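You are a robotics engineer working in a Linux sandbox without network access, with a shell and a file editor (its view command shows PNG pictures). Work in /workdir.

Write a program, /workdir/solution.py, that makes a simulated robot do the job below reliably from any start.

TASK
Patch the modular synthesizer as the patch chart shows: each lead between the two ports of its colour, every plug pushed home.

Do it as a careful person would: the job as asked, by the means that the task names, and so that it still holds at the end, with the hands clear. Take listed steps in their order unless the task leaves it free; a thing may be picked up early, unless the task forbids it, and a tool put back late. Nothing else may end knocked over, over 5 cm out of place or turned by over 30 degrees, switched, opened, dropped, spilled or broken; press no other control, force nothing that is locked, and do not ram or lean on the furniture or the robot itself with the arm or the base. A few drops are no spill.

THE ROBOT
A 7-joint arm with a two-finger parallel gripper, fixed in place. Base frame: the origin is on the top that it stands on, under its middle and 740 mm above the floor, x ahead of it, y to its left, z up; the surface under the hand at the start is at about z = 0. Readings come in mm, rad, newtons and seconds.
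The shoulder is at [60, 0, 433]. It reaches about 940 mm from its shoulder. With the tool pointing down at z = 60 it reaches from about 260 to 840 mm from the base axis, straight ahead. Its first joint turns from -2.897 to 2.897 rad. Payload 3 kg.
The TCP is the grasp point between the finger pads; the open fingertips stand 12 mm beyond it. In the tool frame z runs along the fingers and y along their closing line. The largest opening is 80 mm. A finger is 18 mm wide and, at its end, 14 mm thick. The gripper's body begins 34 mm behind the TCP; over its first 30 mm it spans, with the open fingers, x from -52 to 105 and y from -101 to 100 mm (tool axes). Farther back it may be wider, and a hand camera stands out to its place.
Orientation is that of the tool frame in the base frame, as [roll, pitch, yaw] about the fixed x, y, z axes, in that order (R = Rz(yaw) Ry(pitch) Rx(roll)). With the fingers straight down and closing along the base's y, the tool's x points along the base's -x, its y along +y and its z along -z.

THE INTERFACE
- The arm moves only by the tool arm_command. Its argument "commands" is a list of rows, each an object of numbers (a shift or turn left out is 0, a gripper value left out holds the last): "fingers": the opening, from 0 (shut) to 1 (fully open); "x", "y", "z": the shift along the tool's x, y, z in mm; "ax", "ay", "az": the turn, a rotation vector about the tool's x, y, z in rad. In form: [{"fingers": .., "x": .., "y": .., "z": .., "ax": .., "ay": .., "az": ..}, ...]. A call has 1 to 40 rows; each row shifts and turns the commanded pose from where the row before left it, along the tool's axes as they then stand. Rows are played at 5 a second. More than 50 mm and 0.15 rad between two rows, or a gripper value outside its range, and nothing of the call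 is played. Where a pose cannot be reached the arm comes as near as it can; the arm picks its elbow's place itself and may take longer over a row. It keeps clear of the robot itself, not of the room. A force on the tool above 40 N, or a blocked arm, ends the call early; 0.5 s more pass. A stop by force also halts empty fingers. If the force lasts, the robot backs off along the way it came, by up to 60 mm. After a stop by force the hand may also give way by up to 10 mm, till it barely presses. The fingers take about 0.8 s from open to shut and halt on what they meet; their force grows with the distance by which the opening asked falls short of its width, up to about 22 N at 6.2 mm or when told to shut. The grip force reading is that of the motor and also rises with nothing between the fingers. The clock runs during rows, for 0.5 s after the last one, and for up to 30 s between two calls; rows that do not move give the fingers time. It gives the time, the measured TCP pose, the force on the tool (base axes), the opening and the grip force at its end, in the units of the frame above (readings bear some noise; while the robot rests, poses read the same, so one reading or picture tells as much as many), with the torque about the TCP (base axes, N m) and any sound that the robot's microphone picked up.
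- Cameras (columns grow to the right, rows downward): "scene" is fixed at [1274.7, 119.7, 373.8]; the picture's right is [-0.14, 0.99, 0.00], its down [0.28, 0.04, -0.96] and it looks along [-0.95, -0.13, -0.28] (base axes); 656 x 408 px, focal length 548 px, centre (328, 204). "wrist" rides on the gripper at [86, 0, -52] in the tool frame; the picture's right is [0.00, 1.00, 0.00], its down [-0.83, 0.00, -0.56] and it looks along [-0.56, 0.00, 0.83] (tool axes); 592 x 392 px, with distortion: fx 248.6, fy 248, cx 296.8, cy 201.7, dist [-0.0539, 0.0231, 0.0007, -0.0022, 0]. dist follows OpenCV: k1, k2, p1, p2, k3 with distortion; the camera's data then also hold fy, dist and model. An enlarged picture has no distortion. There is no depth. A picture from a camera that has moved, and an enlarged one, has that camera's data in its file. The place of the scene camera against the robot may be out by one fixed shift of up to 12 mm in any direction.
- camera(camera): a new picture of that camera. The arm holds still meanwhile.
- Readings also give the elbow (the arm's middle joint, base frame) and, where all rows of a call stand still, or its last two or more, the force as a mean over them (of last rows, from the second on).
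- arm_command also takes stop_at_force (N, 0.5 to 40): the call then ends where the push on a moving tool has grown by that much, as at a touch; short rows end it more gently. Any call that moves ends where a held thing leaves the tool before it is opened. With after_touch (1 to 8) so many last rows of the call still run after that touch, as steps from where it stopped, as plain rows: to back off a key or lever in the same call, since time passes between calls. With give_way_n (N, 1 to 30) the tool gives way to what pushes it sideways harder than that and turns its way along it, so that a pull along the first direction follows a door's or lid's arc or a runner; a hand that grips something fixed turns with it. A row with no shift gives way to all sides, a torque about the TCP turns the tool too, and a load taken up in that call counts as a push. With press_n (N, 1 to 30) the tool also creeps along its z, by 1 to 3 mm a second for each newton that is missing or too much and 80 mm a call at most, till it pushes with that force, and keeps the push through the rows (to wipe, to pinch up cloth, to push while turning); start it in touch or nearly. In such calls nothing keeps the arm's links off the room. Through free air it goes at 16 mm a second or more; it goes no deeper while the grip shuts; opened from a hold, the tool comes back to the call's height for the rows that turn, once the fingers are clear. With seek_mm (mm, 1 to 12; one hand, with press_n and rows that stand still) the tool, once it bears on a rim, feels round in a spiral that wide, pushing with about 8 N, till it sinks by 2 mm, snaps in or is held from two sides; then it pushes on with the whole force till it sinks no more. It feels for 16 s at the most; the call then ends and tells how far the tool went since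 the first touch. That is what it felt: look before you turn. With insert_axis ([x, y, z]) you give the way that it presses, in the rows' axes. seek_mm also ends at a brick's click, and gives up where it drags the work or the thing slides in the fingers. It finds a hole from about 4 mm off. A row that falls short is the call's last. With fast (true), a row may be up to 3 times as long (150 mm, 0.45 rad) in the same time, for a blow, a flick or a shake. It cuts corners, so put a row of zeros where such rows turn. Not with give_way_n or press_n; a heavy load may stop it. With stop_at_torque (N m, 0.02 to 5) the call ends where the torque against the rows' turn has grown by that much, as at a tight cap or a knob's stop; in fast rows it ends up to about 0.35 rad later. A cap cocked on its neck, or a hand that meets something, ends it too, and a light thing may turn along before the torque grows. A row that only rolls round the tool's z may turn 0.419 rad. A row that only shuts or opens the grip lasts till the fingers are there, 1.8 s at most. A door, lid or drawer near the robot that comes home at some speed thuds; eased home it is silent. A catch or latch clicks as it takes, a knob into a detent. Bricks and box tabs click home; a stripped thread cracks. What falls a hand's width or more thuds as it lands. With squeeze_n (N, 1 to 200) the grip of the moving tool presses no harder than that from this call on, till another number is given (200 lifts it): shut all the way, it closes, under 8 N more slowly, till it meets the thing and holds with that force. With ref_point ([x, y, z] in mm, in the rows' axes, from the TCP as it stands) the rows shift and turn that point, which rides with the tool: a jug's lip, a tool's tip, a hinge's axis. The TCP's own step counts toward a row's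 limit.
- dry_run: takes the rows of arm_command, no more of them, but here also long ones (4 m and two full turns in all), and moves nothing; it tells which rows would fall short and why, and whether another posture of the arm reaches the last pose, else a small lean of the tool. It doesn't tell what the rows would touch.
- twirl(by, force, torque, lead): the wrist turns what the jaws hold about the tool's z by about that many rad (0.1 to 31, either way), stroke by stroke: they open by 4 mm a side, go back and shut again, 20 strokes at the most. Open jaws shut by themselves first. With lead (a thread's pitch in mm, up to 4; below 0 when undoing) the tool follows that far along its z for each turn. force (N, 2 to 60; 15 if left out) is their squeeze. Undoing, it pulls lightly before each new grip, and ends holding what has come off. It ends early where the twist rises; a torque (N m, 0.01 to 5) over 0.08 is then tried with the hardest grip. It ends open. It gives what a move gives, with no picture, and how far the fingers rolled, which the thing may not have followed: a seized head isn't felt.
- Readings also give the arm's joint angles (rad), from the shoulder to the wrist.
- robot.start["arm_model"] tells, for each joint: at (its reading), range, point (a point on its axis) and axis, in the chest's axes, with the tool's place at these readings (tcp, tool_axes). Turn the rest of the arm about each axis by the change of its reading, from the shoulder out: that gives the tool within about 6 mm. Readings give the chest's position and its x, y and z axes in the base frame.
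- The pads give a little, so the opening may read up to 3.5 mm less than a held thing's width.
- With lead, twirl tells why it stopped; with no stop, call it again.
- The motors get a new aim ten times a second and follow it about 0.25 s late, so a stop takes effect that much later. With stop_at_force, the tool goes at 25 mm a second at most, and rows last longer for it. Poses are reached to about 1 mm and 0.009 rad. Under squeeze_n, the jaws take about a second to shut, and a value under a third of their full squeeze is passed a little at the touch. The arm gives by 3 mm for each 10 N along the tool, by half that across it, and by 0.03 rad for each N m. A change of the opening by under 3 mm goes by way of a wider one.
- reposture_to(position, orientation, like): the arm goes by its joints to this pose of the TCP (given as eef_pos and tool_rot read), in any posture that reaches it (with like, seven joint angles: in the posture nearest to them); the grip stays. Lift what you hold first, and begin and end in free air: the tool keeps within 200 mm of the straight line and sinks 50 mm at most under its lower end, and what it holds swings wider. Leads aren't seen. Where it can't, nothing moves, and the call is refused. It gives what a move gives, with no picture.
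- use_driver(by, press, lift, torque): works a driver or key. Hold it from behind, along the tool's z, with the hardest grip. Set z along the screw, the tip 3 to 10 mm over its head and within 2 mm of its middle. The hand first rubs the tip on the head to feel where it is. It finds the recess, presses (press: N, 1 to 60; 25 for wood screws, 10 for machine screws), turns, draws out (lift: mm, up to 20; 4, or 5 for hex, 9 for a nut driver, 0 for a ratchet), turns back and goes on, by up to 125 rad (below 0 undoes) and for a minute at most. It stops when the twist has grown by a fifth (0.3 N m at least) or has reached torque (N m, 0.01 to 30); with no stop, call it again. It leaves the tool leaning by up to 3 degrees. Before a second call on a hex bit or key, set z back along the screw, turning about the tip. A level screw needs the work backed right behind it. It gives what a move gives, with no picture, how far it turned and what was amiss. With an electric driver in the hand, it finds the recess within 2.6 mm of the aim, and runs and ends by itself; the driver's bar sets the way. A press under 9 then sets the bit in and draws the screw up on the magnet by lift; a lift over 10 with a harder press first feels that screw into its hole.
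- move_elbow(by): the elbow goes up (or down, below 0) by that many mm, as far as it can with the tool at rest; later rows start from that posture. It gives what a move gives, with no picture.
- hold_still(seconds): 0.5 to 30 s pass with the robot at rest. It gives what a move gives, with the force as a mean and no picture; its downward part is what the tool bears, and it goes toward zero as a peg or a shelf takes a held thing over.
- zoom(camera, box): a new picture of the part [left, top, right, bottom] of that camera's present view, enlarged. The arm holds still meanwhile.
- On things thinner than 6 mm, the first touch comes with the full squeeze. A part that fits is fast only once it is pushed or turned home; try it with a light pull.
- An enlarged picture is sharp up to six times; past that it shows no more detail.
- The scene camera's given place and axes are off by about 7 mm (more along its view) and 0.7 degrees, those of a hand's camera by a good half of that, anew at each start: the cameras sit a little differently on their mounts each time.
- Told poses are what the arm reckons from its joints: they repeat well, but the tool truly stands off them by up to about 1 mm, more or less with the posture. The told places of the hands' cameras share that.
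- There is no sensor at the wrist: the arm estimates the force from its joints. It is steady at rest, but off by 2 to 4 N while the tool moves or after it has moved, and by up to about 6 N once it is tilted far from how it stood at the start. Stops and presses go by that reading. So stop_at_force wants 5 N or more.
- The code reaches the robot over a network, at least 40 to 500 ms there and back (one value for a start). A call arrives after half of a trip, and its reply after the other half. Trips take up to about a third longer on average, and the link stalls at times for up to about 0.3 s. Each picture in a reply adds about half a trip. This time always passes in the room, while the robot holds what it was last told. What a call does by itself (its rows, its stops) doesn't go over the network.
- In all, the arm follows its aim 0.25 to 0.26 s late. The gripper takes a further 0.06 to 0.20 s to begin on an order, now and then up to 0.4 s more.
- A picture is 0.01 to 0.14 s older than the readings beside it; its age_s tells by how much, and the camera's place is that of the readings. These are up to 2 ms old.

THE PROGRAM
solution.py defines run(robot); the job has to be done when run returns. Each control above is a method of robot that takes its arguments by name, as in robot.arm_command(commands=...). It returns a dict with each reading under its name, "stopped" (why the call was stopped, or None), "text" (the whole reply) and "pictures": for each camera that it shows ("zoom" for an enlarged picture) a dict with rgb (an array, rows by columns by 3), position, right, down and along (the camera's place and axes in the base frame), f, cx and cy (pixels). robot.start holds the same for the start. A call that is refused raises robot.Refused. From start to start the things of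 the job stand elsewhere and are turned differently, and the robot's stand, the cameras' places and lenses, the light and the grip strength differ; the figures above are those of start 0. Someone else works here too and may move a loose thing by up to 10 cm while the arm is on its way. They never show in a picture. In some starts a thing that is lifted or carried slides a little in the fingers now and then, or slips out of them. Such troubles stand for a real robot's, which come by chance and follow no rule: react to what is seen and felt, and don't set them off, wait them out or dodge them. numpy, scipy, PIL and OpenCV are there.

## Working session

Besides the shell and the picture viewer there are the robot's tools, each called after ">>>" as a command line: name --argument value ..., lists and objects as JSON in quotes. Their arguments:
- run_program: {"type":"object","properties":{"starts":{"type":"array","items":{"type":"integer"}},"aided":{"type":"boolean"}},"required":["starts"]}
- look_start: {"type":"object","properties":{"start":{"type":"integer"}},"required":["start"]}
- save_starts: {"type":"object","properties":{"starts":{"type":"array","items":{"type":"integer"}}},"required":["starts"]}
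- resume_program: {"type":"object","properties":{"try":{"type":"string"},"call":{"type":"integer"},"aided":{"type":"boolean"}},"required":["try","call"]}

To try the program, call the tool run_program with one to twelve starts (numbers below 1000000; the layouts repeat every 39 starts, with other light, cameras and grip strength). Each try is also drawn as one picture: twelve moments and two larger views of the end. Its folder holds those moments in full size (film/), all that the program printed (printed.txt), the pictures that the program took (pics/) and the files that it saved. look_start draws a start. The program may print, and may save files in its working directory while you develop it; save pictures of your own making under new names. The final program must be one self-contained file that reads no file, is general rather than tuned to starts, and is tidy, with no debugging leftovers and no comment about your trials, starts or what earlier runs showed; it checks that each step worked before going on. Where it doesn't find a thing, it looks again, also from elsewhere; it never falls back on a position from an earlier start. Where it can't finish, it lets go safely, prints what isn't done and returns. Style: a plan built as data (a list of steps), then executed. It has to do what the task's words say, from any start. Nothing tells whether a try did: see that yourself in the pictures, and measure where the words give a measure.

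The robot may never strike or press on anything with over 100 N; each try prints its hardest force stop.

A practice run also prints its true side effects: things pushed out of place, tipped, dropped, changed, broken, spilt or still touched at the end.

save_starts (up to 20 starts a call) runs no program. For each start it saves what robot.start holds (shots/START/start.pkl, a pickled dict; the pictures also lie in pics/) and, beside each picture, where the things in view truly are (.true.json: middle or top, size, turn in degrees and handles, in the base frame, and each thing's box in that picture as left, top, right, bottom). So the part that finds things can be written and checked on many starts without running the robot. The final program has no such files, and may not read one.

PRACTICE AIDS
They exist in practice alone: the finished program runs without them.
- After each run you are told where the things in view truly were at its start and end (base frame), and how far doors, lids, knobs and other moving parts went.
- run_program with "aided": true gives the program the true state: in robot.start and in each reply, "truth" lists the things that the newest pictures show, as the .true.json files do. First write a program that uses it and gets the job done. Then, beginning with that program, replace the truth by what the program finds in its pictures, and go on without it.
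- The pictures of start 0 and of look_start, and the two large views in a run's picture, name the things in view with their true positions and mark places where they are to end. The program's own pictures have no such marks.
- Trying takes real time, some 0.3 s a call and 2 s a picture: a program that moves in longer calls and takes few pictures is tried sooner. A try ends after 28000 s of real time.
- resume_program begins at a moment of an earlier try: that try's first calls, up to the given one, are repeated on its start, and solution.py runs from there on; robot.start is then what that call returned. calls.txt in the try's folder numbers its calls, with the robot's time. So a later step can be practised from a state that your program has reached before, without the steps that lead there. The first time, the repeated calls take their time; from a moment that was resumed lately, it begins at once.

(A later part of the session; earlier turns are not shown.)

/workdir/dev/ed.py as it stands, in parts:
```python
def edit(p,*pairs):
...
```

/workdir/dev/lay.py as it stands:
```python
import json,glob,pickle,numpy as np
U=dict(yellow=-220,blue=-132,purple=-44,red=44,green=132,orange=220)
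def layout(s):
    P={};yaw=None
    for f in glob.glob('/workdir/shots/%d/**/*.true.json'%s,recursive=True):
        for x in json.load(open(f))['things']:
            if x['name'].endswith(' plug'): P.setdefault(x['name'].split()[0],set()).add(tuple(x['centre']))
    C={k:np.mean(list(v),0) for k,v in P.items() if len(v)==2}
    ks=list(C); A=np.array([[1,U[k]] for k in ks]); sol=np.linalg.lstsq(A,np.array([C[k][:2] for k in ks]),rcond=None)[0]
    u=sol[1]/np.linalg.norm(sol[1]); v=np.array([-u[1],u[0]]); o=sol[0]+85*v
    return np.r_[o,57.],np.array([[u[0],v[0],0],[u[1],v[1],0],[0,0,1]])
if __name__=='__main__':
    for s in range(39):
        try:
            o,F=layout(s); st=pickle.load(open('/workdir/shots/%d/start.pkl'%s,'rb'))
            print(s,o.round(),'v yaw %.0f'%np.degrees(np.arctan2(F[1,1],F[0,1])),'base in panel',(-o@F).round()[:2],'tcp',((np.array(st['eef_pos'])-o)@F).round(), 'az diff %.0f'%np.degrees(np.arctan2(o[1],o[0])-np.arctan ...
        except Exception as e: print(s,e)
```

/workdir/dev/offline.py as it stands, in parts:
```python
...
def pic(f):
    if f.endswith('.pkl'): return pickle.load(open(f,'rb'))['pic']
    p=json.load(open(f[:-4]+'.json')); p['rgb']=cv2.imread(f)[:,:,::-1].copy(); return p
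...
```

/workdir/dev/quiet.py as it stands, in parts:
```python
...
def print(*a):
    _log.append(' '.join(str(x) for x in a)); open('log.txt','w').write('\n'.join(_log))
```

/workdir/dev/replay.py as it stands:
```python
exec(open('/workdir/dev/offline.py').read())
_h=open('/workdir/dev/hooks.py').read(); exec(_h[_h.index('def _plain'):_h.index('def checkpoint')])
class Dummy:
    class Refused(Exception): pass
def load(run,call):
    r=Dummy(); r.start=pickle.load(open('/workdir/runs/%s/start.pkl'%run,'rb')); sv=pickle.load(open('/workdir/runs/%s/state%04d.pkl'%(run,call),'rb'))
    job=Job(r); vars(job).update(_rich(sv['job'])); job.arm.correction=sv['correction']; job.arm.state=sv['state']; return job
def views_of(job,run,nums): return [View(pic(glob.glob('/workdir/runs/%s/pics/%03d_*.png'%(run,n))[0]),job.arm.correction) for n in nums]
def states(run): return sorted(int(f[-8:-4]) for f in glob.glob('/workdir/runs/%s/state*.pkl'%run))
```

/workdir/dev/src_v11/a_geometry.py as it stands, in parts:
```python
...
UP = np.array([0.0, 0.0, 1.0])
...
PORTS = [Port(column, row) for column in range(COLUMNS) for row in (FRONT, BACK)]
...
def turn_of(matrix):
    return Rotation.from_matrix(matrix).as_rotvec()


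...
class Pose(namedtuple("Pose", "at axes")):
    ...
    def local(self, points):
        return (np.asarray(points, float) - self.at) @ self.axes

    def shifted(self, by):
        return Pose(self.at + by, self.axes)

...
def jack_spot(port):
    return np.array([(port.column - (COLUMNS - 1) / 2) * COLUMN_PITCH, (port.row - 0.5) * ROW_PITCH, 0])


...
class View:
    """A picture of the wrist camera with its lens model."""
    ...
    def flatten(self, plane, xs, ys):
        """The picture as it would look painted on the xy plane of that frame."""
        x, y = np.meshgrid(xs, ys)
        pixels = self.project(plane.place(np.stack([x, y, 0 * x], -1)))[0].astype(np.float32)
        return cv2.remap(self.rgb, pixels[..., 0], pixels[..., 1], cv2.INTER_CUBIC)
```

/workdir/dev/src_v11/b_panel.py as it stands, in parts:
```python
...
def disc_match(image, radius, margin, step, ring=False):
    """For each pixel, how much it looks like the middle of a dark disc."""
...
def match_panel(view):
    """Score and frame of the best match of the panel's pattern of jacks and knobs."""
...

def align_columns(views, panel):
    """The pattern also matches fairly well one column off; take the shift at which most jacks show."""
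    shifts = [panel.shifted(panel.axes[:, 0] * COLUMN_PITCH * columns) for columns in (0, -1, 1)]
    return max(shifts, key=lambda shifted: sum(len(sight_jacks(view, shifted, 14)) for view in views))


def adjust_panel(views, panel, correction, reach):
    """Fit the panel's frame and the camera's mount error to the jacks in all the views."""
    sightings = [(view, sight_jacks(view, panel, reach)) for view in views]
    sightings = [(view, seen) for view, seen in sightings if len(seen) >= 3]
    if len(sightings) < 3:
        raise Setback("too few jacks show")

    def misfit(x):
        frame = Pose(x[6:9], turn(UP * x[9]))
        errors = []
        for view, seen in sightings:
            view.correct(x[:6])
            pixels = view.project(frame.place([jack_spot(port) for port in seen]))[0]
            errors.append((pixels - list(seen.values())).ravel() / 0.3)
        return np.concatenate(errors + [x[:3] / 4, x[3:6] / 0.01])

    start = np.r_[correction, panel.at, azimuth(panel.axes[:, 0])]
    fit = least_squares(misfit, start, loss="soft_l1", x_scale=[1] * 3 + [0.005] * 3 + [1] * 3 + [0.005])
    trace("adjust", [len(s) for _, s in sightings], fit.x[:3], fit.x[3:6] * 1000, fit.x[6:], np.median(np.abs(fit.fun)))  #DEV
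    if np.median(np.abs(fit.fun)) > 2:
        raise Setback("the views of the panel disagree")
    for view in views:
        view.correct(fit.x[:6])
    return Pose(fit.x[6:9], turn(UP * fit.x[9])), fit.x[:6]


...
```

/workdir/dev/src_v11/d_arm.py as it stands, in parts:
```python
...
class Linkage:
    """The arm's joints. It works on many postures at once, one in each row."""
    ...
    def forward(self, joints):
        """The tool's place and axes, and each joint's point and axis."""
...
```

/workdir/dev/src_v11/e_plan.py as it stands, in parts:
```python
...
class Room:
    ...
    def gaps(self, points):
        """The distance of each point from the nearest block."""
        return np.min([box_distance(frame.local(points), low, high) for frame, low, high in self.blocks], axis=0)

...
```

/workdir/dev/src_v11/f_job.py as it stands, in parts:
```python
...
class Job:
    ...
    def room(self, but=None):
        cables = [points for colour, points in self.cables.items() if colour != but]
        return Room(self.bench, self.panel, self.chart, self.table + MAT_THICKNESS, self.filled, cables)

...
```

```bash
cd /workdir; cat > dev/t37.py <<'E'
exec(open('/workdir/dev/replay.py').read())
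import re
def vecs(l): return [np.array([float(x) for x in m.split()]) for m in re.findall(r'\[([-0-9. e]+)\]',l)]
data=[]
for f in sorted(glob.glob('/workdir/runs/03[124]*/log.txt')):
    run=f.split('/')[3]; st=pickle.load(open('/workdir/runs/%s/start.pkl'%run,'rb')); L=Linkage(st); q=None; hold=False
    job=load(run,states(run)[-1])
    for l in open(f):
        if l.startswith('grip'): hold=True
        if l.startswith(('SETBACK','STEP','  withdraw')): hold=False
        v=[x for x in vecs(l) if len(x)==7]
        if l.startswith('  move') and v: q=v[0]
        if l.startswith('  refused'): data.append((run,L,job,v[0],v[1],False,hold))
        if l.startswith('  reposture'):
            if q is not None: data.append((run,L,job,q,v[0],True,hold))
            q=v[0]+v[1]
print(Counter((d[5],d[6]) for d in data))
rows=[]
for run,L,job,a,b,ok,hold in data:
    if not hold: continue
    tr=np.linspace(a,b,21); at,ax,pts,dirs=L.forward(tr)
    down=ax[0].T@-UP; ends=at+ax@down*300
    ang=np.degrees(np.arccos(np.clip((ax@down)@-UP,-1,1))).max()
    rot=np.degrees(np.linalg.norm(turn_of(ax[0].T@ax[-1])))
    gap=job.room().gaps(ends)
    rows.append((ok,run[4:],round(ang),round(rot),round(at[0,2]),round(at[:,2].min()),round(at[-1,2]),round(ends[:,2].min()),round(np.linalg.norm(ends[:,:2],axis=1).min()),round(gap[0]),round(gap.min()),round(gap[-1]),round(np.abs(a-b).max(),1)))
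print('ok run tilt rot z0 zmin z1 endz endr gap0 gapmin gap1 dq')
seen=set()
for r in sorted(rows):
    key=(r[0],r[1],r[2]//8,r[4],r[6])
    if key in seen or (r[0] and r[2]<15): continue
    seen.add(key); print(*r)
print(sum(r[0] and r[2]<15 for r in rows),'more ok with tilt<15')
E
python3 dev/t37.py
```

```text
Counter({(True, False): 572, (True, True): 214, (False, True): 127})
ok run tilt rot z0 zmin z1 endz endr gap0 gapmin gap1 dq
False start128 59 71 433 405 438 123 357 99 63 183 0.8
False start128 60 89 355 325 357 45 279 44 18 105 1.2
False start136 54 108 433 419 434 130 475 77 76 247 1.6
False start136 66 108 350 343 355 50 408 35 35 220 1.7
False start136 67 109 350 337 358 48 408 35 35 230 1.6
False start136 70 61 350 308 348 48 267 35 35 69 5.1
False start136 71 164 350 323 383 44 408 35 33 272 2.4
False start136 71 164 350 331 390 47 408 35 35 280 2.5
False start136 72 62 350 292 348 45 258 35 34 69 5.0
False start136 72 165 350 339 396 49 408 35 35 289 2.5
False start136 72 166 350 344 405 50 408 35 35 296 2.5
False start136 73 169 350 350 420 50 408 35 35 315 2.5
False start136 77 110 350 317 363 37 408 35 26 286 1.7
False start136 78 110 350 320 364 39 408 35 28 289 1.7
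False start136 81 165 350 286 372 23 408 35 12 304 2.5
False start136 81 166 350 281 368 19 408 35 8 299 2.5
False start136 85 167 350 290 369 28 408 35 17 319 2.6
False start160 58 78 420 420 424 120 592 110 110 256 0.8
False start160 108 130 581 430 430 281 634 235 235 511 1.2
False start160 111 129 549 353 353 249 665 238 238 331 1.9
False start167 43 92 358 321 431 39 383 47 -13 144 1.1
False start167 49 104 359 324 362 40 349 48 -16 111 1.3
False start167 50 161 268 235 353 -45 275 -43 -55 73 2.0
False start167 51 86 353 331 360 46 231 42 28 74 1.2
False start167 52 65 435 406 440 124 349 99 64 181 0.8
False start175 46 109 359 321 364 42 276 48 31 137 1.6
False start199 46 131 339 335 344 39 537 28 28 124 1.5
False start199 47 99 540 441 441 225 668 193 164 212 1.2
False start199 54 70 446 380 380 145 615 116 116 194 1.1
False start199 58 144 582 349 349 172 731 264 161 161 1.8
False start199 61 73 518 408 408 211 628 186 186 251 1.2
False start199 71 94 608 534 534 308 685 249 179 233 1.1
False start199 73 93 608 515 515 306 685 249 166 216 1.1
False start199 74 95 608 536 536 307 685 249 176 226 1.1
False start199 74 95 608 540 540 308 685 249 181 228 1.1
False start199 75 96 608 517 517 305 685 249 168 226 1.1
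False start199 76 96 608 519 519 306 685 249 169 231 1.1
False start199 76 97 608 541 541 307 685 249 177 208 1.1
False start199 76 106 608 534 534 308 685 249 194 222 0.9
False start199 78 97 645 543 543 342 697 290 213 222 1.2
False start199 79 103 608 538 538 308 685 249 190 195 1.1
False start199 80 98 645 542 542 342 697 290 211 215 1.2
False start199 80 99 645 538 538 342 697 290 210 216 1.2
False start199 80 103 608 503 503 307 685 249 166 220 1.0
False start199 80 104 608 534 534 308 685 249 188 200 1.1
False start199 80 148 338 327 344 35 567 27 25 282 1.6
False start199 81 100 645 540 540 342 697 290 212 212 1.2
False start199 82 103 608 513 513 307 685 249 173 202 1.1
False start199 82 104 608 511 511 308 685 249 176 204 1.1
False start199 85 104 645 544 544 343 697 290 196 196 1.1
False start199 97 140 491 325 349 169 684 146 146 284 2.3
False start199 101 151 608 506 506 308 685 249 224 384 1.6
False start199 102 151 608 518 518 308 685 249 227 380 1.6
False start199 102 158 608 589 589 308 685 249 249 509 1.4
False start199 103 152 608 505 505 308 685 249 211 356 1.6
False start199 104 129 608 349 349 308 639 248 248 413 1.2
False start199 104 150 608 502 502 308 685 249 205 337 1.7
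False start199 104 150 608 503 503 308 685 249 205 335 1.7
False start199 105 149 608 515 515 308 685 249 198 322 1.7
False start199 105 149 608 517 517 308 685 249 195 323 1.7
False start199 105 149 608 518 518 308 685 249 195 321 1.7
False start199 106 150 608 562 562 308 685 249 205 365 1.7
False start199 106 150 608 563 563 308 685 249 205 366 1.7
False start199 107 150 608 564 564 308 685 249 200 358 1.7
False start199 108 134 641 349 349 341 645 286 286 432 1.4
False start199 108 152 608 598 598 308 685 249 203 382 1.6
False start199 109 150 608 581 581 308 685 249 189 351 1.7
False start199 110 133 589 351 351 274 713 256 256 299 2.3
False start199 111 151 645 541 541 345 697 290 203 374 1.8
False start199 111 151 645 543 543 345 697 290 204 381 1.8
False start199 111 152 645 537 537 345 697 290 205 383 1.8
False start199 111 155 645 549 549 345 697 290 208 407 1.7
False start206 20 88 423 346 350 55 592 74 -2 17 1.1
False start206 40 103 338 308 430 22 369 27 -21 126 1.3
False start206 41 85 317 291 430 3 357 6 -26 133 1.2
False start206 41 131 452 350 350 117 671 128 57 69 1.4
False start206 42 98 353 328 360 41 255 43 30 108 1.3
False start206 43 121 342 335 343 42 515 31 31 112 1.4
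False start206 51 74 436 402 438 122 326 114 66 157 0.9
False start206 51 105 360 323 359 40 354 49 -16 114 1.3
False start206 51 162 269 230 351 -48 269 -42 -55 77 2.0
False start206 55 66 438 402 440 124 276 127 72 114 0.8
False start206 59 86 350 327 357 45 192 39 35 51 1.2
False start206 67 87 368 354 354 68 550 58 58 226 0.7
False start206 67 88 588 504 504 286 681 229 137 159 1.0
False start206 72 90 588 530 530 287 681 229 155 202 1.1
False start206 72 91 588 500 500 285 681 229 135 163 1.0
False start206 91 153 438 309 353 115 660 98 98 318 2.0
False start206 98 140 588 501 501 288 681 229 172 315 1.5
False start206 98 140 588 502 502 288 681 229 172 313 1.5
False start206 98 140 588 511 511 288 681 229 172 302 1.5
False start206 99 140 588 513 513 288 681 229 176 307 1.6
False start206 104 125 588 354 354 288 636 229 229 416 1.2
False start206 104 137 588 565 565 288 681 229 186 286 1.7
False start244 22 95 430 350 350 72 623 81 15 15 1.2
False start244 41 121 345 345 347 45 535 35 35 109 1.5
False start244 48 142 498 350 350 144 699 164 118 124 1.7
False start244 54 71 425 380 380 125 624 102 102 192 1.4
False start244 74 94 606 519 519 304 688 248 150 196 1.1
False start244 74 178 334 297 348 30 529 24 20 251 1.3
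False start244 76 96 606 518 518 304 688 248 146 198 1.2
False start244 77 97 606 516 516 304 688 248 149 203 1.2
False start244 78 99 606 508 508 303 688 248 145 198 1.2
False start244 78 118 410 313 348 102 670 100 92 188 2.0
False start244 90 138 471 283 349 129 680 134 118 269 2.2
False start244 95 170 350 350 350 50 534 40 40 326 3.2
False start244 104 129 606 352 352 306 639 248 248 415 1.1
False start244 106 150 606 519 519 306 688 248 183 324 1.7
False start244 106 151 606 518 518 306 688 248 182 326 1.7
True start126 89 95 349 349 351 49 64 38 18 226 4.1
True start127 85 115 352 323 351 45 137 42 1 199 3.9
True start127 91 129 349 328 351 48 105 39 20 115 3.7
True start128 26 31 433 372 372 100 366 97 42 43 0.5
True start128 26 79 350 349 354 50 295 39 6 60 1.1
True start128 42 55 429 423 434 127 248 88 73 81 0.8
True start128 45 95 372 340 429 57 361 61 2 150 1.1
True start128 48 92 353 338 349 49 145 42 -2 -2 5.0
True start128 91 109 349 330 348 49 166 38 11 127 4.1
True start136 24 105 354 347 357 50 462 -4 -8 73 1.6
True start136 29 158 441 423 427 138 544 83 80 142 2.5
True start136 36 56 436 431 440 135 478 80 79 161 0.8
True start136 57 107 357 338 360 50 252 -2 -8 99 1.6
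True start136 65 108 431 424 435 130 409 82 82 297 1.7
True start136 72 109 358 329 351 51 126 19 -9 -2 1.6
True start136 88 90 350 349 349 50 45 1 0 238 4.2
True start136 91 129 348 326 350 48 95 12 -14 114 3.8
True start160 17 17 352 349 349 52 345 41 41 51 0.7
True start160 25 39 426 426 575 126 617 116 116 293 0.4
True start160 36 37 350 339 362 46 395 39 35 108 0.9
True start160 49 70 430 425 425 130 634 119 119 218 0.8
True start160 52 165 350 350 553 50 369 39 39 296 1.9
True start160 55 55 363 316 349 38 475 52 27 167 0.6
True start165 17 84 351 278 349 -12 459 40 -23 38 4.4
True start165 20 70 350 345 356 47 465 39 36 62 1.1
True start165 41 73 358 337 355 47 322 47 -4 68 1.1
True start165 49 75 354 341 351 50 330 43 0 95 1.1
True start166 40 119 347 347 349 47 389 37 29 63 1.4
True start166 43 92 347 278 350 4 204 37 -6 60 4.6
True start166 48 104 351 349 349 51 318 40 40 138 1.4
True start166 90 129 348 327 349 46 103 37 0 106 3.8
True start167 16 54 298 298 310 -2 346 -14 -14 10 1.0
True start167 18 82 350 350 354 50 311 38 1 13 1.2
True start167 19 44 356 269 269 -14 409 45 -25 -25 0.7
True start167 24 53 312 312 354 12 382 0 0 21 0.7
True start167 26 32 437 359 359 89 390 101 31 31 0.4
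True start167 30 101 350 347 357 50 400 39 12 38 1.3
True start167 31 75 350 349 350 50 221 39 33 56 1.1
True start167 35 52 429 428 435 129 241 89 80 98 0.8
True start167 42 124 352 351 351 52 532 41 1 87 3.5
True start167 47 90 352 341 352 49 156 41 8 8 5.0
True start167 57 156 361 340 350 53 65 50 -74 -74 2.4
True start167 60 79 350 341 356 48 158 38 -9 -9 1.1
True start167 60 81 358 333 350 52 231 47 15 57 1.1
True start175 19 116 350 350 352 50 363 39 8 11 1.3
True start175 23 110 351 345 360 48 477 40 37 73 1.6
True start175 37 106 355 349 349 55 255 44 44 93 1.3
True start175 37 168 396 256 354 11 286 85 0 56 2.4
True start175 47 108 349 349 352 49 393 38 32 88 1.3
True start175 92 105 347 311 351 44 104 37 -6 121 4.1
True start18 46 55 352 336 353 48 327 41 37 134 1.1
True start199 16 16 349 349 352 49 356 38 38 53 0.7
True start199 18 23 351 335 348 38 595 40 27 53 0.4
True start199 26 128 348 342 342 48 569 38 38 61 1.5
True start199 31 65 338 338 592 38 586 27 27 325 0.8
True start199 32 38 512 512 645 212 667 181 181 380 0.5
True start199 32 40 447 447 607 147 646 110 110 341 0.5
True start199 34 52 535 535 583 235 668 188 187 313 0.6
True start199 35 136 351 336 336 48 603 40 37 79 1.5
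True start199 36 37 350 339 362 45 398 39 34 108 0.9
True start199 42 61 486 447 447 173 669 142 142 214 0.8
True start199 47 70 344 344 490 44 541 33 33 275 0.7
True start199 48 65 589 515 515 258 694 256 247 305 0.9
True start199 55 55 361 317 352 37 475 50 26 169 0.6
True start199 86 104 648 536 536 347 697 292 188 188 1.2
True start199 91 112 351 351 352 51 141 40 40 99 3.8
True start204 31 36 351 335 347 41 662 40 -11 36 1.0
True start204 42 45 346 338 338 46 603 36 36 104 1.2
True start204 89 132 349 345 345 49 314 38 38 284 2.5
True start205 22 107 351 351 351 51 417 40 15 15 1.3
True start205 45 106 351 351 351 51 388 41 41 82 1.3
True start205 90 129 348 331 349 48 103 38 1 107 3.8
True start206 15 54 301 301 315 1 352 -10 -10 14 0.9
True start206 16 42 452 420 420 131 671 128 71 71 1.0
True start206 20 44 355 269 269 -13 412 44 -24 -24 0.7
True start206 21 105 350 350 352 50 371 40 17 17 1.3
True start206 22 47 423 423 451 123 605 76 76 162 0.6
True start206 23 52 316 316 351 16 377 6 6 17 0.7
True start206 24 36 437 338 338 65 414 113 7 7 0.5
True start206 26 119 352 343 343 52 537 42 42 62 1.4
True start206 30 63 431 427 436 129 267 108 98 132 0.9
True start206 31 101 351 347 356 51 399 41 12 40 1.3
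True start206 32 52 397 314 348 26 575 69 -29 37 0.8
True start206 33 39 435 318 318 67 399 124 9 9 0.4
True start206 33 90 494 422 422 172 627 140 111 111 1.0
True start206 35 97 350 350 352 50 389 39 39 96 1.2
True start206 37 57 439 411 411 130 654 103 103 161 0.8
True start206 39 40 368 368 586 68 550 58 58 212 0.6
True start206 42 65 342 342 440 42 519 32 32 208 0.7
True start206 42 175 318 318 351 18 350 8 8 102 1.7
True start206 48 59 429 427 437 129 220 118 71 71 0.8
True start206 48 65 411 368 368 111 606 95 95 158 1.0
True start206 48 91 349 341 351 46 150 39 3 3 4.9
True start206 49 121 349 346 356 48 530 38 -3 102 2.8
True start206 52 174 338 317 351 28 181 27 18 66 2.6
True start206 75 99 588 496 496 288 680 228 146 173 1.0
True start206 82 86 349 349 350 49 63 38 8 126 4.1
True start22 48 61 350 337 353 48 316 39 37 139 1.5
True start24 49 57 351 348 348 51 295 39 39 106 1.5
True start243 21 84 350 272 349 -13 458 39 -24 38 4.6
True start243 50 170 348 348 355 48 556 38 38 96 2.2
True start243 91 133 351 349 349 51 332 41 41 299 2.5
True start244 18 108 351 343 362 44 480 40 34 67 1.6
True start244 20 68 333 333 410 33 529 23 23 117 0.8
True start244 26 49 425 425 499 125 624 77 77 219 0.5
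True start244 30 133 351 345 345 49 567 40 39 75 1.5
True start244 31 41 424 424 602 124 645 99 99 335 0.9
True start244 36 61 345 345 468 45 535 35 35 215 0.8
True start244 36 110 366 319 352 44 303 56 -10 46 1.6
True start244 43 97 508 426 426 202 641 153 121 122 1.2
True start244 43 109 365 326 363 46 285 55 36 132 1.6
True start244 44 63 464 425 425 159 678 125 125 199 0.8
True start244 57 135 352 332 332 52 513 42 42 157 1.3
True start244 59 143 428 339 346 121 668 118 97 136 2.0
True start244 62 94 347 347 350 47 579 36 36 199 1.6
True start244 63 96 350 346 346 50 534 40 40 200 1.6
True start244 69 150 351 339 354 49 525 41 39 211 1.3
True start244 80 103 601 507 507 300 686 242 151 203 1.1
True start244 85 115 351 324 351 45 135 41 -9 203 3.9
True start244 90 105 351 318 351 49 109 40 5 115 4.2
True start25 47 56 352 337 349 50 331 43 40 136 1.4
True start26 44 59 348 338 348 45 345 39 36 122 1.2
True start26 48 56 351 332 351 46 323 41 36 141 1.2
True start29 43 58 351 343 352 49 312 40 38 115 1.2
True start29 47 62 350 334 351 47 318 39 36 134 1.4
True start82 17 17 352 349 349 52 346 43 43 53 0.7
True start82 35 36 347 338 362 43 397 37 34 108 1.0
True start82 48 63 353 346 349 51 560 43 -2 95 4.4
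True start82 55 55 363 316 350 37 477 53 28 169 0.6
True start82 70 65 347 340 352 47 336 37 37 143 4.4
True start82 89 152 350 331 351 50 170 41 -1 90 3.3
True start87 16 85 350 279 349 -11 460 39 -23 38 4.4
True start88 88 99 348 345 350 48 144 38 24 166 4.1
True start88 88 152 349 344 352 49 46 40 -20 142 3.4
True start88 90 152 352 329 349 51 168 42 0 90 3.3
True start97 42 124 352 350 350 52 571 41 5 91 3.5
True start97 48 91 349 338 351 43 145 38 -4 -4 4.8
True start97 63 112 351 340 353 51 267 40 40 117 3.9
True start97 91 129 348 323 352 46 96 37 -5 119 3.7
75 more ok with tilt<15
```

```bash
cd /workdir; cat dev/offline.py dev/ed.py; ls runs/034_start29/pics | head -24; du -sh runs; df -h /workdir | tail -1
```

```text
import sys,glob,json,pickle,os,time
import numpy as np,cv2
np.set_printoptions(precision=2,suppress=True,linewidth=170)
def trace(*a): print(*[round(float(x),3) if isinstance(x,(float,np.floating)) else x for x in a])
exec(''.join(open(f).read() for f in sorted(glob.glob('/workdir/src/[a-z]_*.py'))))
def pic(f):
    if f.endswith('.pkl'): return pickle.load(open(f,'rb'))['pic']
    p=json.load(open(f[:-4]+'.json')); p['rgb']=cv2.imread(f)[:,:,::-1].copy(); return p
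sys.path.insert(0,'/workdir/dev')
from lay import layout
def draw(sils,plugs,name='view/m.png',half=40,k=5,centres=None):
    rows=[]
    for j,p in enumerate(plugs):
        row=[]
        for s in sils:
            c=s.view.project(middle_of(p))[0]; M=np.array([[k,0,k*(half-c[0])],[0,k,k*(half-c[1])]],float)
            im=cv2.warpAffine(s.view.rgb,M,(2*half*k,2*half*k),flags=cv2.INTER_CUBIC)[:,:,::-1].copy()
            M2=np.array([[k/2,0,k*(half-c[0])-k/4],[0,k/2,k*(half-c[1])-k/4]],float); f=cv2.warpAffine(s.field,M2,im.shape[:2],borderValue=-9)
            cs,_=cv2.findContours((f>0).astype(np.uint8),cv2.RETR_LIST,cv2.CHAIN_APPROX_NONE); cv2.drawContours(im,cs,-1,(255,255,255),1)
            P,cl=outline(p,s.view.pose.at)
            for u in s.view.project(P[cl])[0]: cv2.circle(im,tuple(int(round(t)) for t in (u-c+half)*k),2,(0,0,0),-1)
            row.append(im)
        rows.append(np.hstack(row))
    cv2.imwrite(name,np.vstack(rows))
def edit(p,*pairs):
    s=open(p).read()
    for a,b in pairs:
        if isinstance(a,tuple):
            i=s.index(a[0]); j=s.index(a[1],i) if a[1] else len(s); s=s[:i]+b+s[j:]
        else:
            assert s.count(a)==1,(a,s.count(a)); s=s.replace(a,b)
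    open(p,'w').write(s)
000_scene.json
000_scene.png
000_wrist.json
000_wrist.png
005_wrist.json
005_wrist.png
010_wrist.json
010_wrist.png
012_wrist.json
012_wrist.png
015_wrist.json
015_wrist.png
019_wrist.json
019_wrist.png
022_wrist.json
022_wrist.png
024_wrist.json
024_wrist.png
027_wrist.json
027_wrist.png
029_zoom.json
029_zoom.png
035_wrist.json
035_wrist.png
4.5G	runs
/dev/vda        252G  6.2G   76G   8% /
```

```bash
cd /workdir; cat > /tmp/e.py <<'E'
exec(open('dev/ed.py').read())
edit('src/b_panel.py',
(('def align_columns','def adjust_panel'),'''def align_jacks(views, panel):
    """The panel shifted to where the views show its jacks best; a first match may be a whole column off."""
    step, corner = 2, np.array([230, 66])
    xs, ys = (np.arange(-size, size + 1, step) for size in corner)
    response = sum(cv2.dilate(np.maximum(disc_match(view.flatten(panel, xs, ys), 6.5, 4, step), 0), np.ones((3, 3))) for view in views)
    shifts = np.array(list(itertools.product(range(-76, 77, step), range(-28, 29, step), [0])))
    spots = np.round(((shifts[:, None] + [jack_spot(port) for port in PORTS])[..., :2] + corner) / step).astype(int)
    return panel.shifted(panel.axes @ shifts[np.argmax(response[spots[..., 1], spots[..., 0]].sum(1))])


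'''))
E
python3 /tmp/e.py; cat > dev/t38.py <<'E'
exec(open('/workdir/dev/replay.py').read())
import re
def trace(*a):
    if a[0]=='adjust': out.append(a[1])
for f in sorted(glob.glob('/workdir/runs/0[23][0-9]*/log.txt')):
    run=f.split('/')[3]
    if run<'029' or run[:3] in('030','033'): continue
    ps=[p for p in sorted(glob.glob('/workdir/runs/%s/pics/*_wrist.png'%run))][1:9]
    views=[View(pic(p)) for p in ps]; out=[]
    panel=match_panel(views[0])[1]; o,F=layout(int(run.split('start')[1])%39)
    try:
        a=align_jacks(views[4:],panel); c=np.zeros(6); p=a
        for reach in (14,8,4): p,c=adjust_panel(views,p,c,reach)
        print(run,panel.local(a.at)[:2],out[0],out[2],(p.at-o).round(1),c[:3].round(1))
    except Setback as e: print(run,'FAIL',e,out)
E
python3 dev/t38.py
```

```text
029_start41 [-2. -0.] [10, 7, 7, 12, 12, 12, 12] [10, 6, 6, 12, 12, 12, 12] [ 0.9 -0.6 -1. ] [-1.6 -0.4  4.7]
029_start43 [ 4. -8.] [8, 7, 6, 12, 12, 12, 12] [8, 7, 6, 12, 12, 12, 12] [-1.2  0.4  0.4] [ -4.4   2.3 -11.4]
029_start44 [2. 6.] [10, 7, 7, 12, 12, 12, 12] [10, 7, 7, 12, 12, 12, 12] [ 0.2  0.7 -0.3] [-5.2  1.6  2.9]
029_start45 [-8. -2.] [10, 6, 7, 12, 12, 12, 12] [10, 6, 7, 12, 12, 12, 12] [ 0.5  0.1 -0.5] [ 0.8  3.1 -3.1]
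029_start48 [-2. -8.] [10, 6, 6, 12, 12, 12, 12] [10, 6, 7, 12, 12, 12, 12] [ 0.1 -1.3 -0.6] [-1.  -2.4 -0.2]
029_start49 [ 2. -6.] [10, 7, 6, 12, 12, 12, 12] [10, 6, 6, 12, 12, 12, 12] [ 0.5  1.1 -0.9] [-2.8 -1.7  2.1]
029_start52 [4. 6.] [10, 7, 7, 12, 12, 12, 12] [10, 7, 6, 12, 12, 12, 12] [ 0.9 -0.1 -0. ] [-3.5  0.1  8.6]
029_start58 [-6. -0.] [10, 6, 7, 12, 12, 12, 12] [10, 7, 7, 12, 12, 12, 12] [ 0.7 -0.   0.2] [ 0.  -1.2  1.2]
029_start66 [-0. -2.] [10, 7, 7, 12, 12, 12, 12] [10, 6, 7, 12, 12, 12, 12] [ 0.4 -1.2 -0.3] [ 0.9 -0.5  3.9]
029_start89 [-14.  10.] [10, 6, 7, 12, 12, 12, 12] [10, 6, 7, 12, 12, 12, 12] [-0.3  0.5 -1.1] [ 7.3 -0.6  2.4]
031_start126 [-2. -2.] [10, 6, 7, 12, 12, 12, 12] [10, 6, 7, 12, 12, 12, 12] [-0.1 -0.3 -0.3] [ 0.  -2.2  0. ]
031_start127 [ 4. -4.] [10, 7, 6, 12, 12, 12, 12] [10, 6, 6, 12, 12, 12, 12] [ 1.1  0.4 -0.6] [-3.3 -0.6  5.8]
031_start128 [-6. -2.] [10, 6, 7, 12, 12, 11, 12] [10, 6, 7, 12, 12, 11, 12] [-1.7  0.1 -0.1] [ 1.8 -3.5  1.5]
031_start40 [ 2. -6.] [10, 7, 6, 12, 12, 12, 12] [10, 6, 6, 12, 12, 12, 12] [-1.3  0.1 -0.8] [ 1.4 -2.9  0.1]
031_start82 [4. 2.] [9, 7, 7, 12, 12, 12, 12] [9, 7, 6, 12, 12, 12, 12] [-1.7 -0.9 -1.4] [-1.8  3.3  7. ]
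031_start87 [ 0. -2.] [10, 6, 7, 12, 12, 12, 12] [10, 6, 7, 12, 12, 12, 12] [ 0.4 -1.   0.2] [-0.3 -0.1  3.3]
031_start88 [ 4. -2.] [10, 7, 6, 12, 12, 12, 12] [10, 7, 6, 12, 12, 12, 12] [-1.2  1.3 -1.4] [-3.9 -0.3  1.5]
031_start97 [ 6. -2.] [10, 7, 6, 12, 12, 12, 12] [10, 7, 6, 12, 12, 12, 12] [ 1.   0.1 -0.1] [-2.   0.9 -1.9]
032_start121 [  8. -10.] [10, 7, 6, 12, 12, 12, 12] [10, 7, 6, 12, 12, 12, 12] [-2.  -0.3 -0.3] [-6.1 -0.9  4.1]
032_start136 [0. 2.] [10, 7, 7, 12, 12, 12, 12] [10, 7, 7, 12, 12, 12, 12] [-0.9  0.6  0.1] [ 2.4  1.8 -3.3]
032_start165 [ 0. -8.] [10, 6, 6, 12, 12, 12, 12] [10, 7, 7, 12, 12, 12, 12] [-0.6  0.4 -0. ] [-3.2 -3.7 -8.3]
032_start166 [-4.  6.] [10, 7, 7, 12, 12, 12, 12] [10, 7, 7, 12, 12, 12, 12] [ 0.1  0.2 -0.7] [ 5.5 -0.7 -1.9]
032_start167 [4. 2.] [8, 7, 7, 12, 12, 12, 12] [8, 7, 7, 12, 12, 12, 12] [1.8 0.1 0.1] [ 0.6  2.8 -5.4]
032_start17 [-4.  2.] [10, 7, 7, 12, 12, 12, 12] [10, 6, 7, 12, 12, 12, 12] [-0.1 -0.8 -0.5] [-0.6  1.8  4.7]
032_start18 [2. 6.] [9, 7, 7, 12, 12, 12, 12] [9, 7, 7, 12, 12, 12, 12] [-1.4  0.4 -0.3] [-1.7  0.8 -6.7]
032_start204 [-2.  2.] [11, 7, 7, 12, 12, 12, 12] [11, 6, 7, 12, 12, 12, 12] [ 1.8  0.3 -0.2] [ 3.4 -0.5 -2.9]
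032_start205 [0. 2.] [10, 7, 7, 12, 12, 12, 12] [9, 7, 7, 12, 12, 12, 12] [-0.1 -0.6 -0.6] [ 0.9 -1.5  2.5]
032_start22 [-2. -4.] [10, 6, 7, 12, 12, 12, 12] [10, 6, 7, 12, 12, 12, 12] [ 0.6 -1.  -0.3] [ 0.7 -2.  -9.2]
032_start23 [-2.  2.] [11, 7, 7, 12, 12, 12, 12] [11, 7, 7, 12, 12, 12, 12] [-1.7 -0.8 -0.4] [0.5 1.8 2.2]
034_start160 [2. 6.] [10, 7, 7, 12, 12, 12, 12] [10, 7, 6, 12, 12, 12, 12] [-1.6  0.6 -0. ] [-0.2  2.8  5.1]
034_start175 [-2.  4.] [10, 7, 7, 12, 12, 12, 12] [10, 7, 7, 12, 12, 12, 12] [-0.8 -0.7 -0.2] [1.9 0.3 2.5]
034_start199 [-6. -4.] [10, 6, 7, 12, 12, 12, 12] [10, 6, 7, 12, 12, 12, 12] [ 0.2 -0.8 -0.1] [ 0.8 -0.8 -8.6]
034_start206 [-2.  2.] [10, 7, 7, 12, 12, 12, 12] [10, 7, 7, 12, 12, 12, 12] [-0.9  0.8 -0.3] [ 3.2 -0.3  4.6]
034_start24 [-2.  2.] [10, 7, 7, 12, 12, 12, 12] [10, 6, 7, 12, 12, 12, 12] [ 0.6 -0.8  0.9] [-0.1  0.6  4.8]
034_start243 [4. 0.] [10, 7, 7, 12, 12, 11, 12] [10, 7, 7, 12, 12, 12, 12] [ 0.3 -1.  -0.3] [-3.   1.3 -8. ]
034_start244 [4. 8.] [10, 7, 7, 12, 12, 12, 12] [10, 7, 7, 12, 12, 12, 12] [ 1.4 -1.5 -0.8] [ 1.4  6.6 -2.7]
034_start25 [4. 2.] [10, 7, 7, 12, 12, 12, 12] [10, 7, 7, 12, 12, 12, 12] [ 0.7 -0.9 -1.4] [-0.5 -0.9  8.1]
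034_start26 [4. 6.] [10, 7, 7, 12, 12, 12, 12] [10, 7, 7, 12, 12, 12, 12] [ 0.3 -1.5 -1.2] [-2.8 -0.3  4. ]
034_start29 [18. -0.] [7, 7, 12, 12, 12, 12] [9, 7, 7, 12, 12, 12, 12] [-0.4  0.8 -0.7] [-5.6 -7.7  2. ]
034_start30 [2. 4.] [11, 7, 7, 12, 12, 12, 12] [11, 7, 7, 12, 12, 12, 12] [-0.3 -1.2 -0.5] [-1.1  3.4 -3.3]
034_start31 [-2. -6.] [10, 6, 7, 12, 12, 12, 12] [10, 6, 7, 12, 12, 12, 12] [-0.1  0.9 -1.3] [ 4.7 -2.   0.9]
```

```bash
cd /workdir; grep -h SETBACK runs/029*/log.txt runs/03*/log.txt | sed -E 's/(red|green|blue|yellow|orange|purple)/X/' | cut -c1-80 | sort | uniq -c | sort -rn; grep MOVED runs/02[4-9]*/log.txt runs/03*/log.txt | cut -c1-120; grep HEARD runs/029*/log.txt runs/03*/log.txt | cut -c1-100; grep -l Traceback runs/029*/log.txt runs/03*/log.txt | while read f; do echo $f $(grep Error $f | tail -1); done
```

```text
     48 SETBACK no X plug lay where it could be taken
     14 SETBACK the X plug went in without a snap
      9 SETBACK the way to the jack is out of reach
      7 SETBACK the X plug has slid too far in the fingers
      6 SETBACK the X lead lay over the jack
      6 SETBACK a plug has come out again
      5 SETBACK the synthesizer doesn't show where it stood
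      5 SETBACK the fingers missed the X plug's barrel
      5 SETBACK something lay in the hand's way to the X plug
      3 SETBACK the X plug didn't find its jack
      2 SETBACK too few jacks show
      2 SETBACK the X plug slipped out of the fingers
      2 SETBACK the X plug isn't where it was seen
      2 SETBACK a pose is out of reach
      1 SETBACK a move was stopped (stopped in row 3: the held thing left the tool; the 
      1 SETBACK a move was stopped (stopped in row 3: the force on the tool passed its l
      1 SETBACK a move was stopped (stopped in row 21: the force on the tool passed its 
      1 SETBACK a move was stopped (stopped in row 18: the force on the tool passed its 
runs/024_start12/log.txt:MOVED [-0.09 -3.05  0.  ] -1.231
runs/024_start12/log.txt:MOVED [-0.11 -1.21  0.  ] -0.426
runs/024_start28/log.txt:MOVED [0.27 1.39 0.  ] 0.445
runs/025_start51/log.txt:MOVED [0.2  1.33 0.  ] 0.197
runs/029_start41/log.txt:MOVED [0.38 0.86 0.  ] 0.376
runs/029_start49/log.txt:MOVED [0.33 1.69 0.  ] 0.167
runs/029_start49/log.txt:MOVED [-13.94  50.63   0.  ] -17.395
runs/029_start49/log.txt:MOVED [-0.41 -3.04  0.  ] -0.196
runs/029_start49/log.txt:MOVED [  1.8 -14.3   0. ] 5.798
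runs/029_start89/log.txt:MOVED [0.49 1.6  0.  ] 0.093
runs/031_start127/log.txt:MOVED [ 74.76 -39.06   0.  ] 12.471
runs/031_start127/log.txt:MOVED [-47.59 -98.23   0.  ] 20.933
runs/031_start40/log.txt:MOVED [-0.36  1.67  0.  ] -0.377
runs/031_start82/log.txt:MOVED [ 30.38 -16.71   0.  ] -2.522
runs/031_start88/log.txt:MOVED [0.32 1.91 0.  ] 0.086
runs/032_start136/log.txt:MOVED [-25.22 -64.67   0.  ] -8.342
runs/032_start165/log.txt:MOVED [-0.28 -4.84  0.  ] 2.162
runs/032_start166/log.txt:MOVED [-0.37  1.78  0.  ] 0.1
runs/032_start23/log.txt:MOVED [0.38 1.32 0.  ] 0.459
runs/029_start48/log.txt:HEARD ['heard: thud']
runs/029_start49/log.txt:HEARD ['heard: pop']
runs/029_start49/log.txt:HEARD ['heard: thud']
runs/029_start49/log.txt:HEARD ['heard: pop']
runs/029_start49/log.txt:HEARD ['heard: pop']
runs/029_start49/log.txt:HEARD ['heard: thud, thud']
runs/031_start127/log.txt:HEARD ['heard: pop, pop, thud']
runs/031_start127/log.txt:HEARD ['heard: pop']
runs/031_start127/log.txt:HEARD ['heard: thud, thud']
runs/031_start82/log.txt:HEARD ['heard: pop, thud']
runs/032_start136/log.txt:HEARD ['heard: pop, thud']
runs/032_start17/log.txt:HEARD ['heard: thud']
runs/032_start204/log.txt:HEARD ['heard: thud, thud']
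runs/034_start199/log.txt:HEARD ['heard: thud, thud']
runs/029_start49/log.txt RuntimeError: dev limit
runs/031_start126/log.txt RuntimeError: dev limit
runs/031_start127/log.txt RuntimeError: dev limit
runs/031_start87/log.txt RuntimeError: dev limit
runs/031_start88/log.txt RuntimeError: dev limit
runs/032_start121/log.txt RuntimeError: dev limit
runs/032_start136/log.txt RuntimeError: dev limit
runs/032_start165/log.txt RuntimeError: dev limit
runs/033_start87/log.txt RuntimeError: resumed step is over
```

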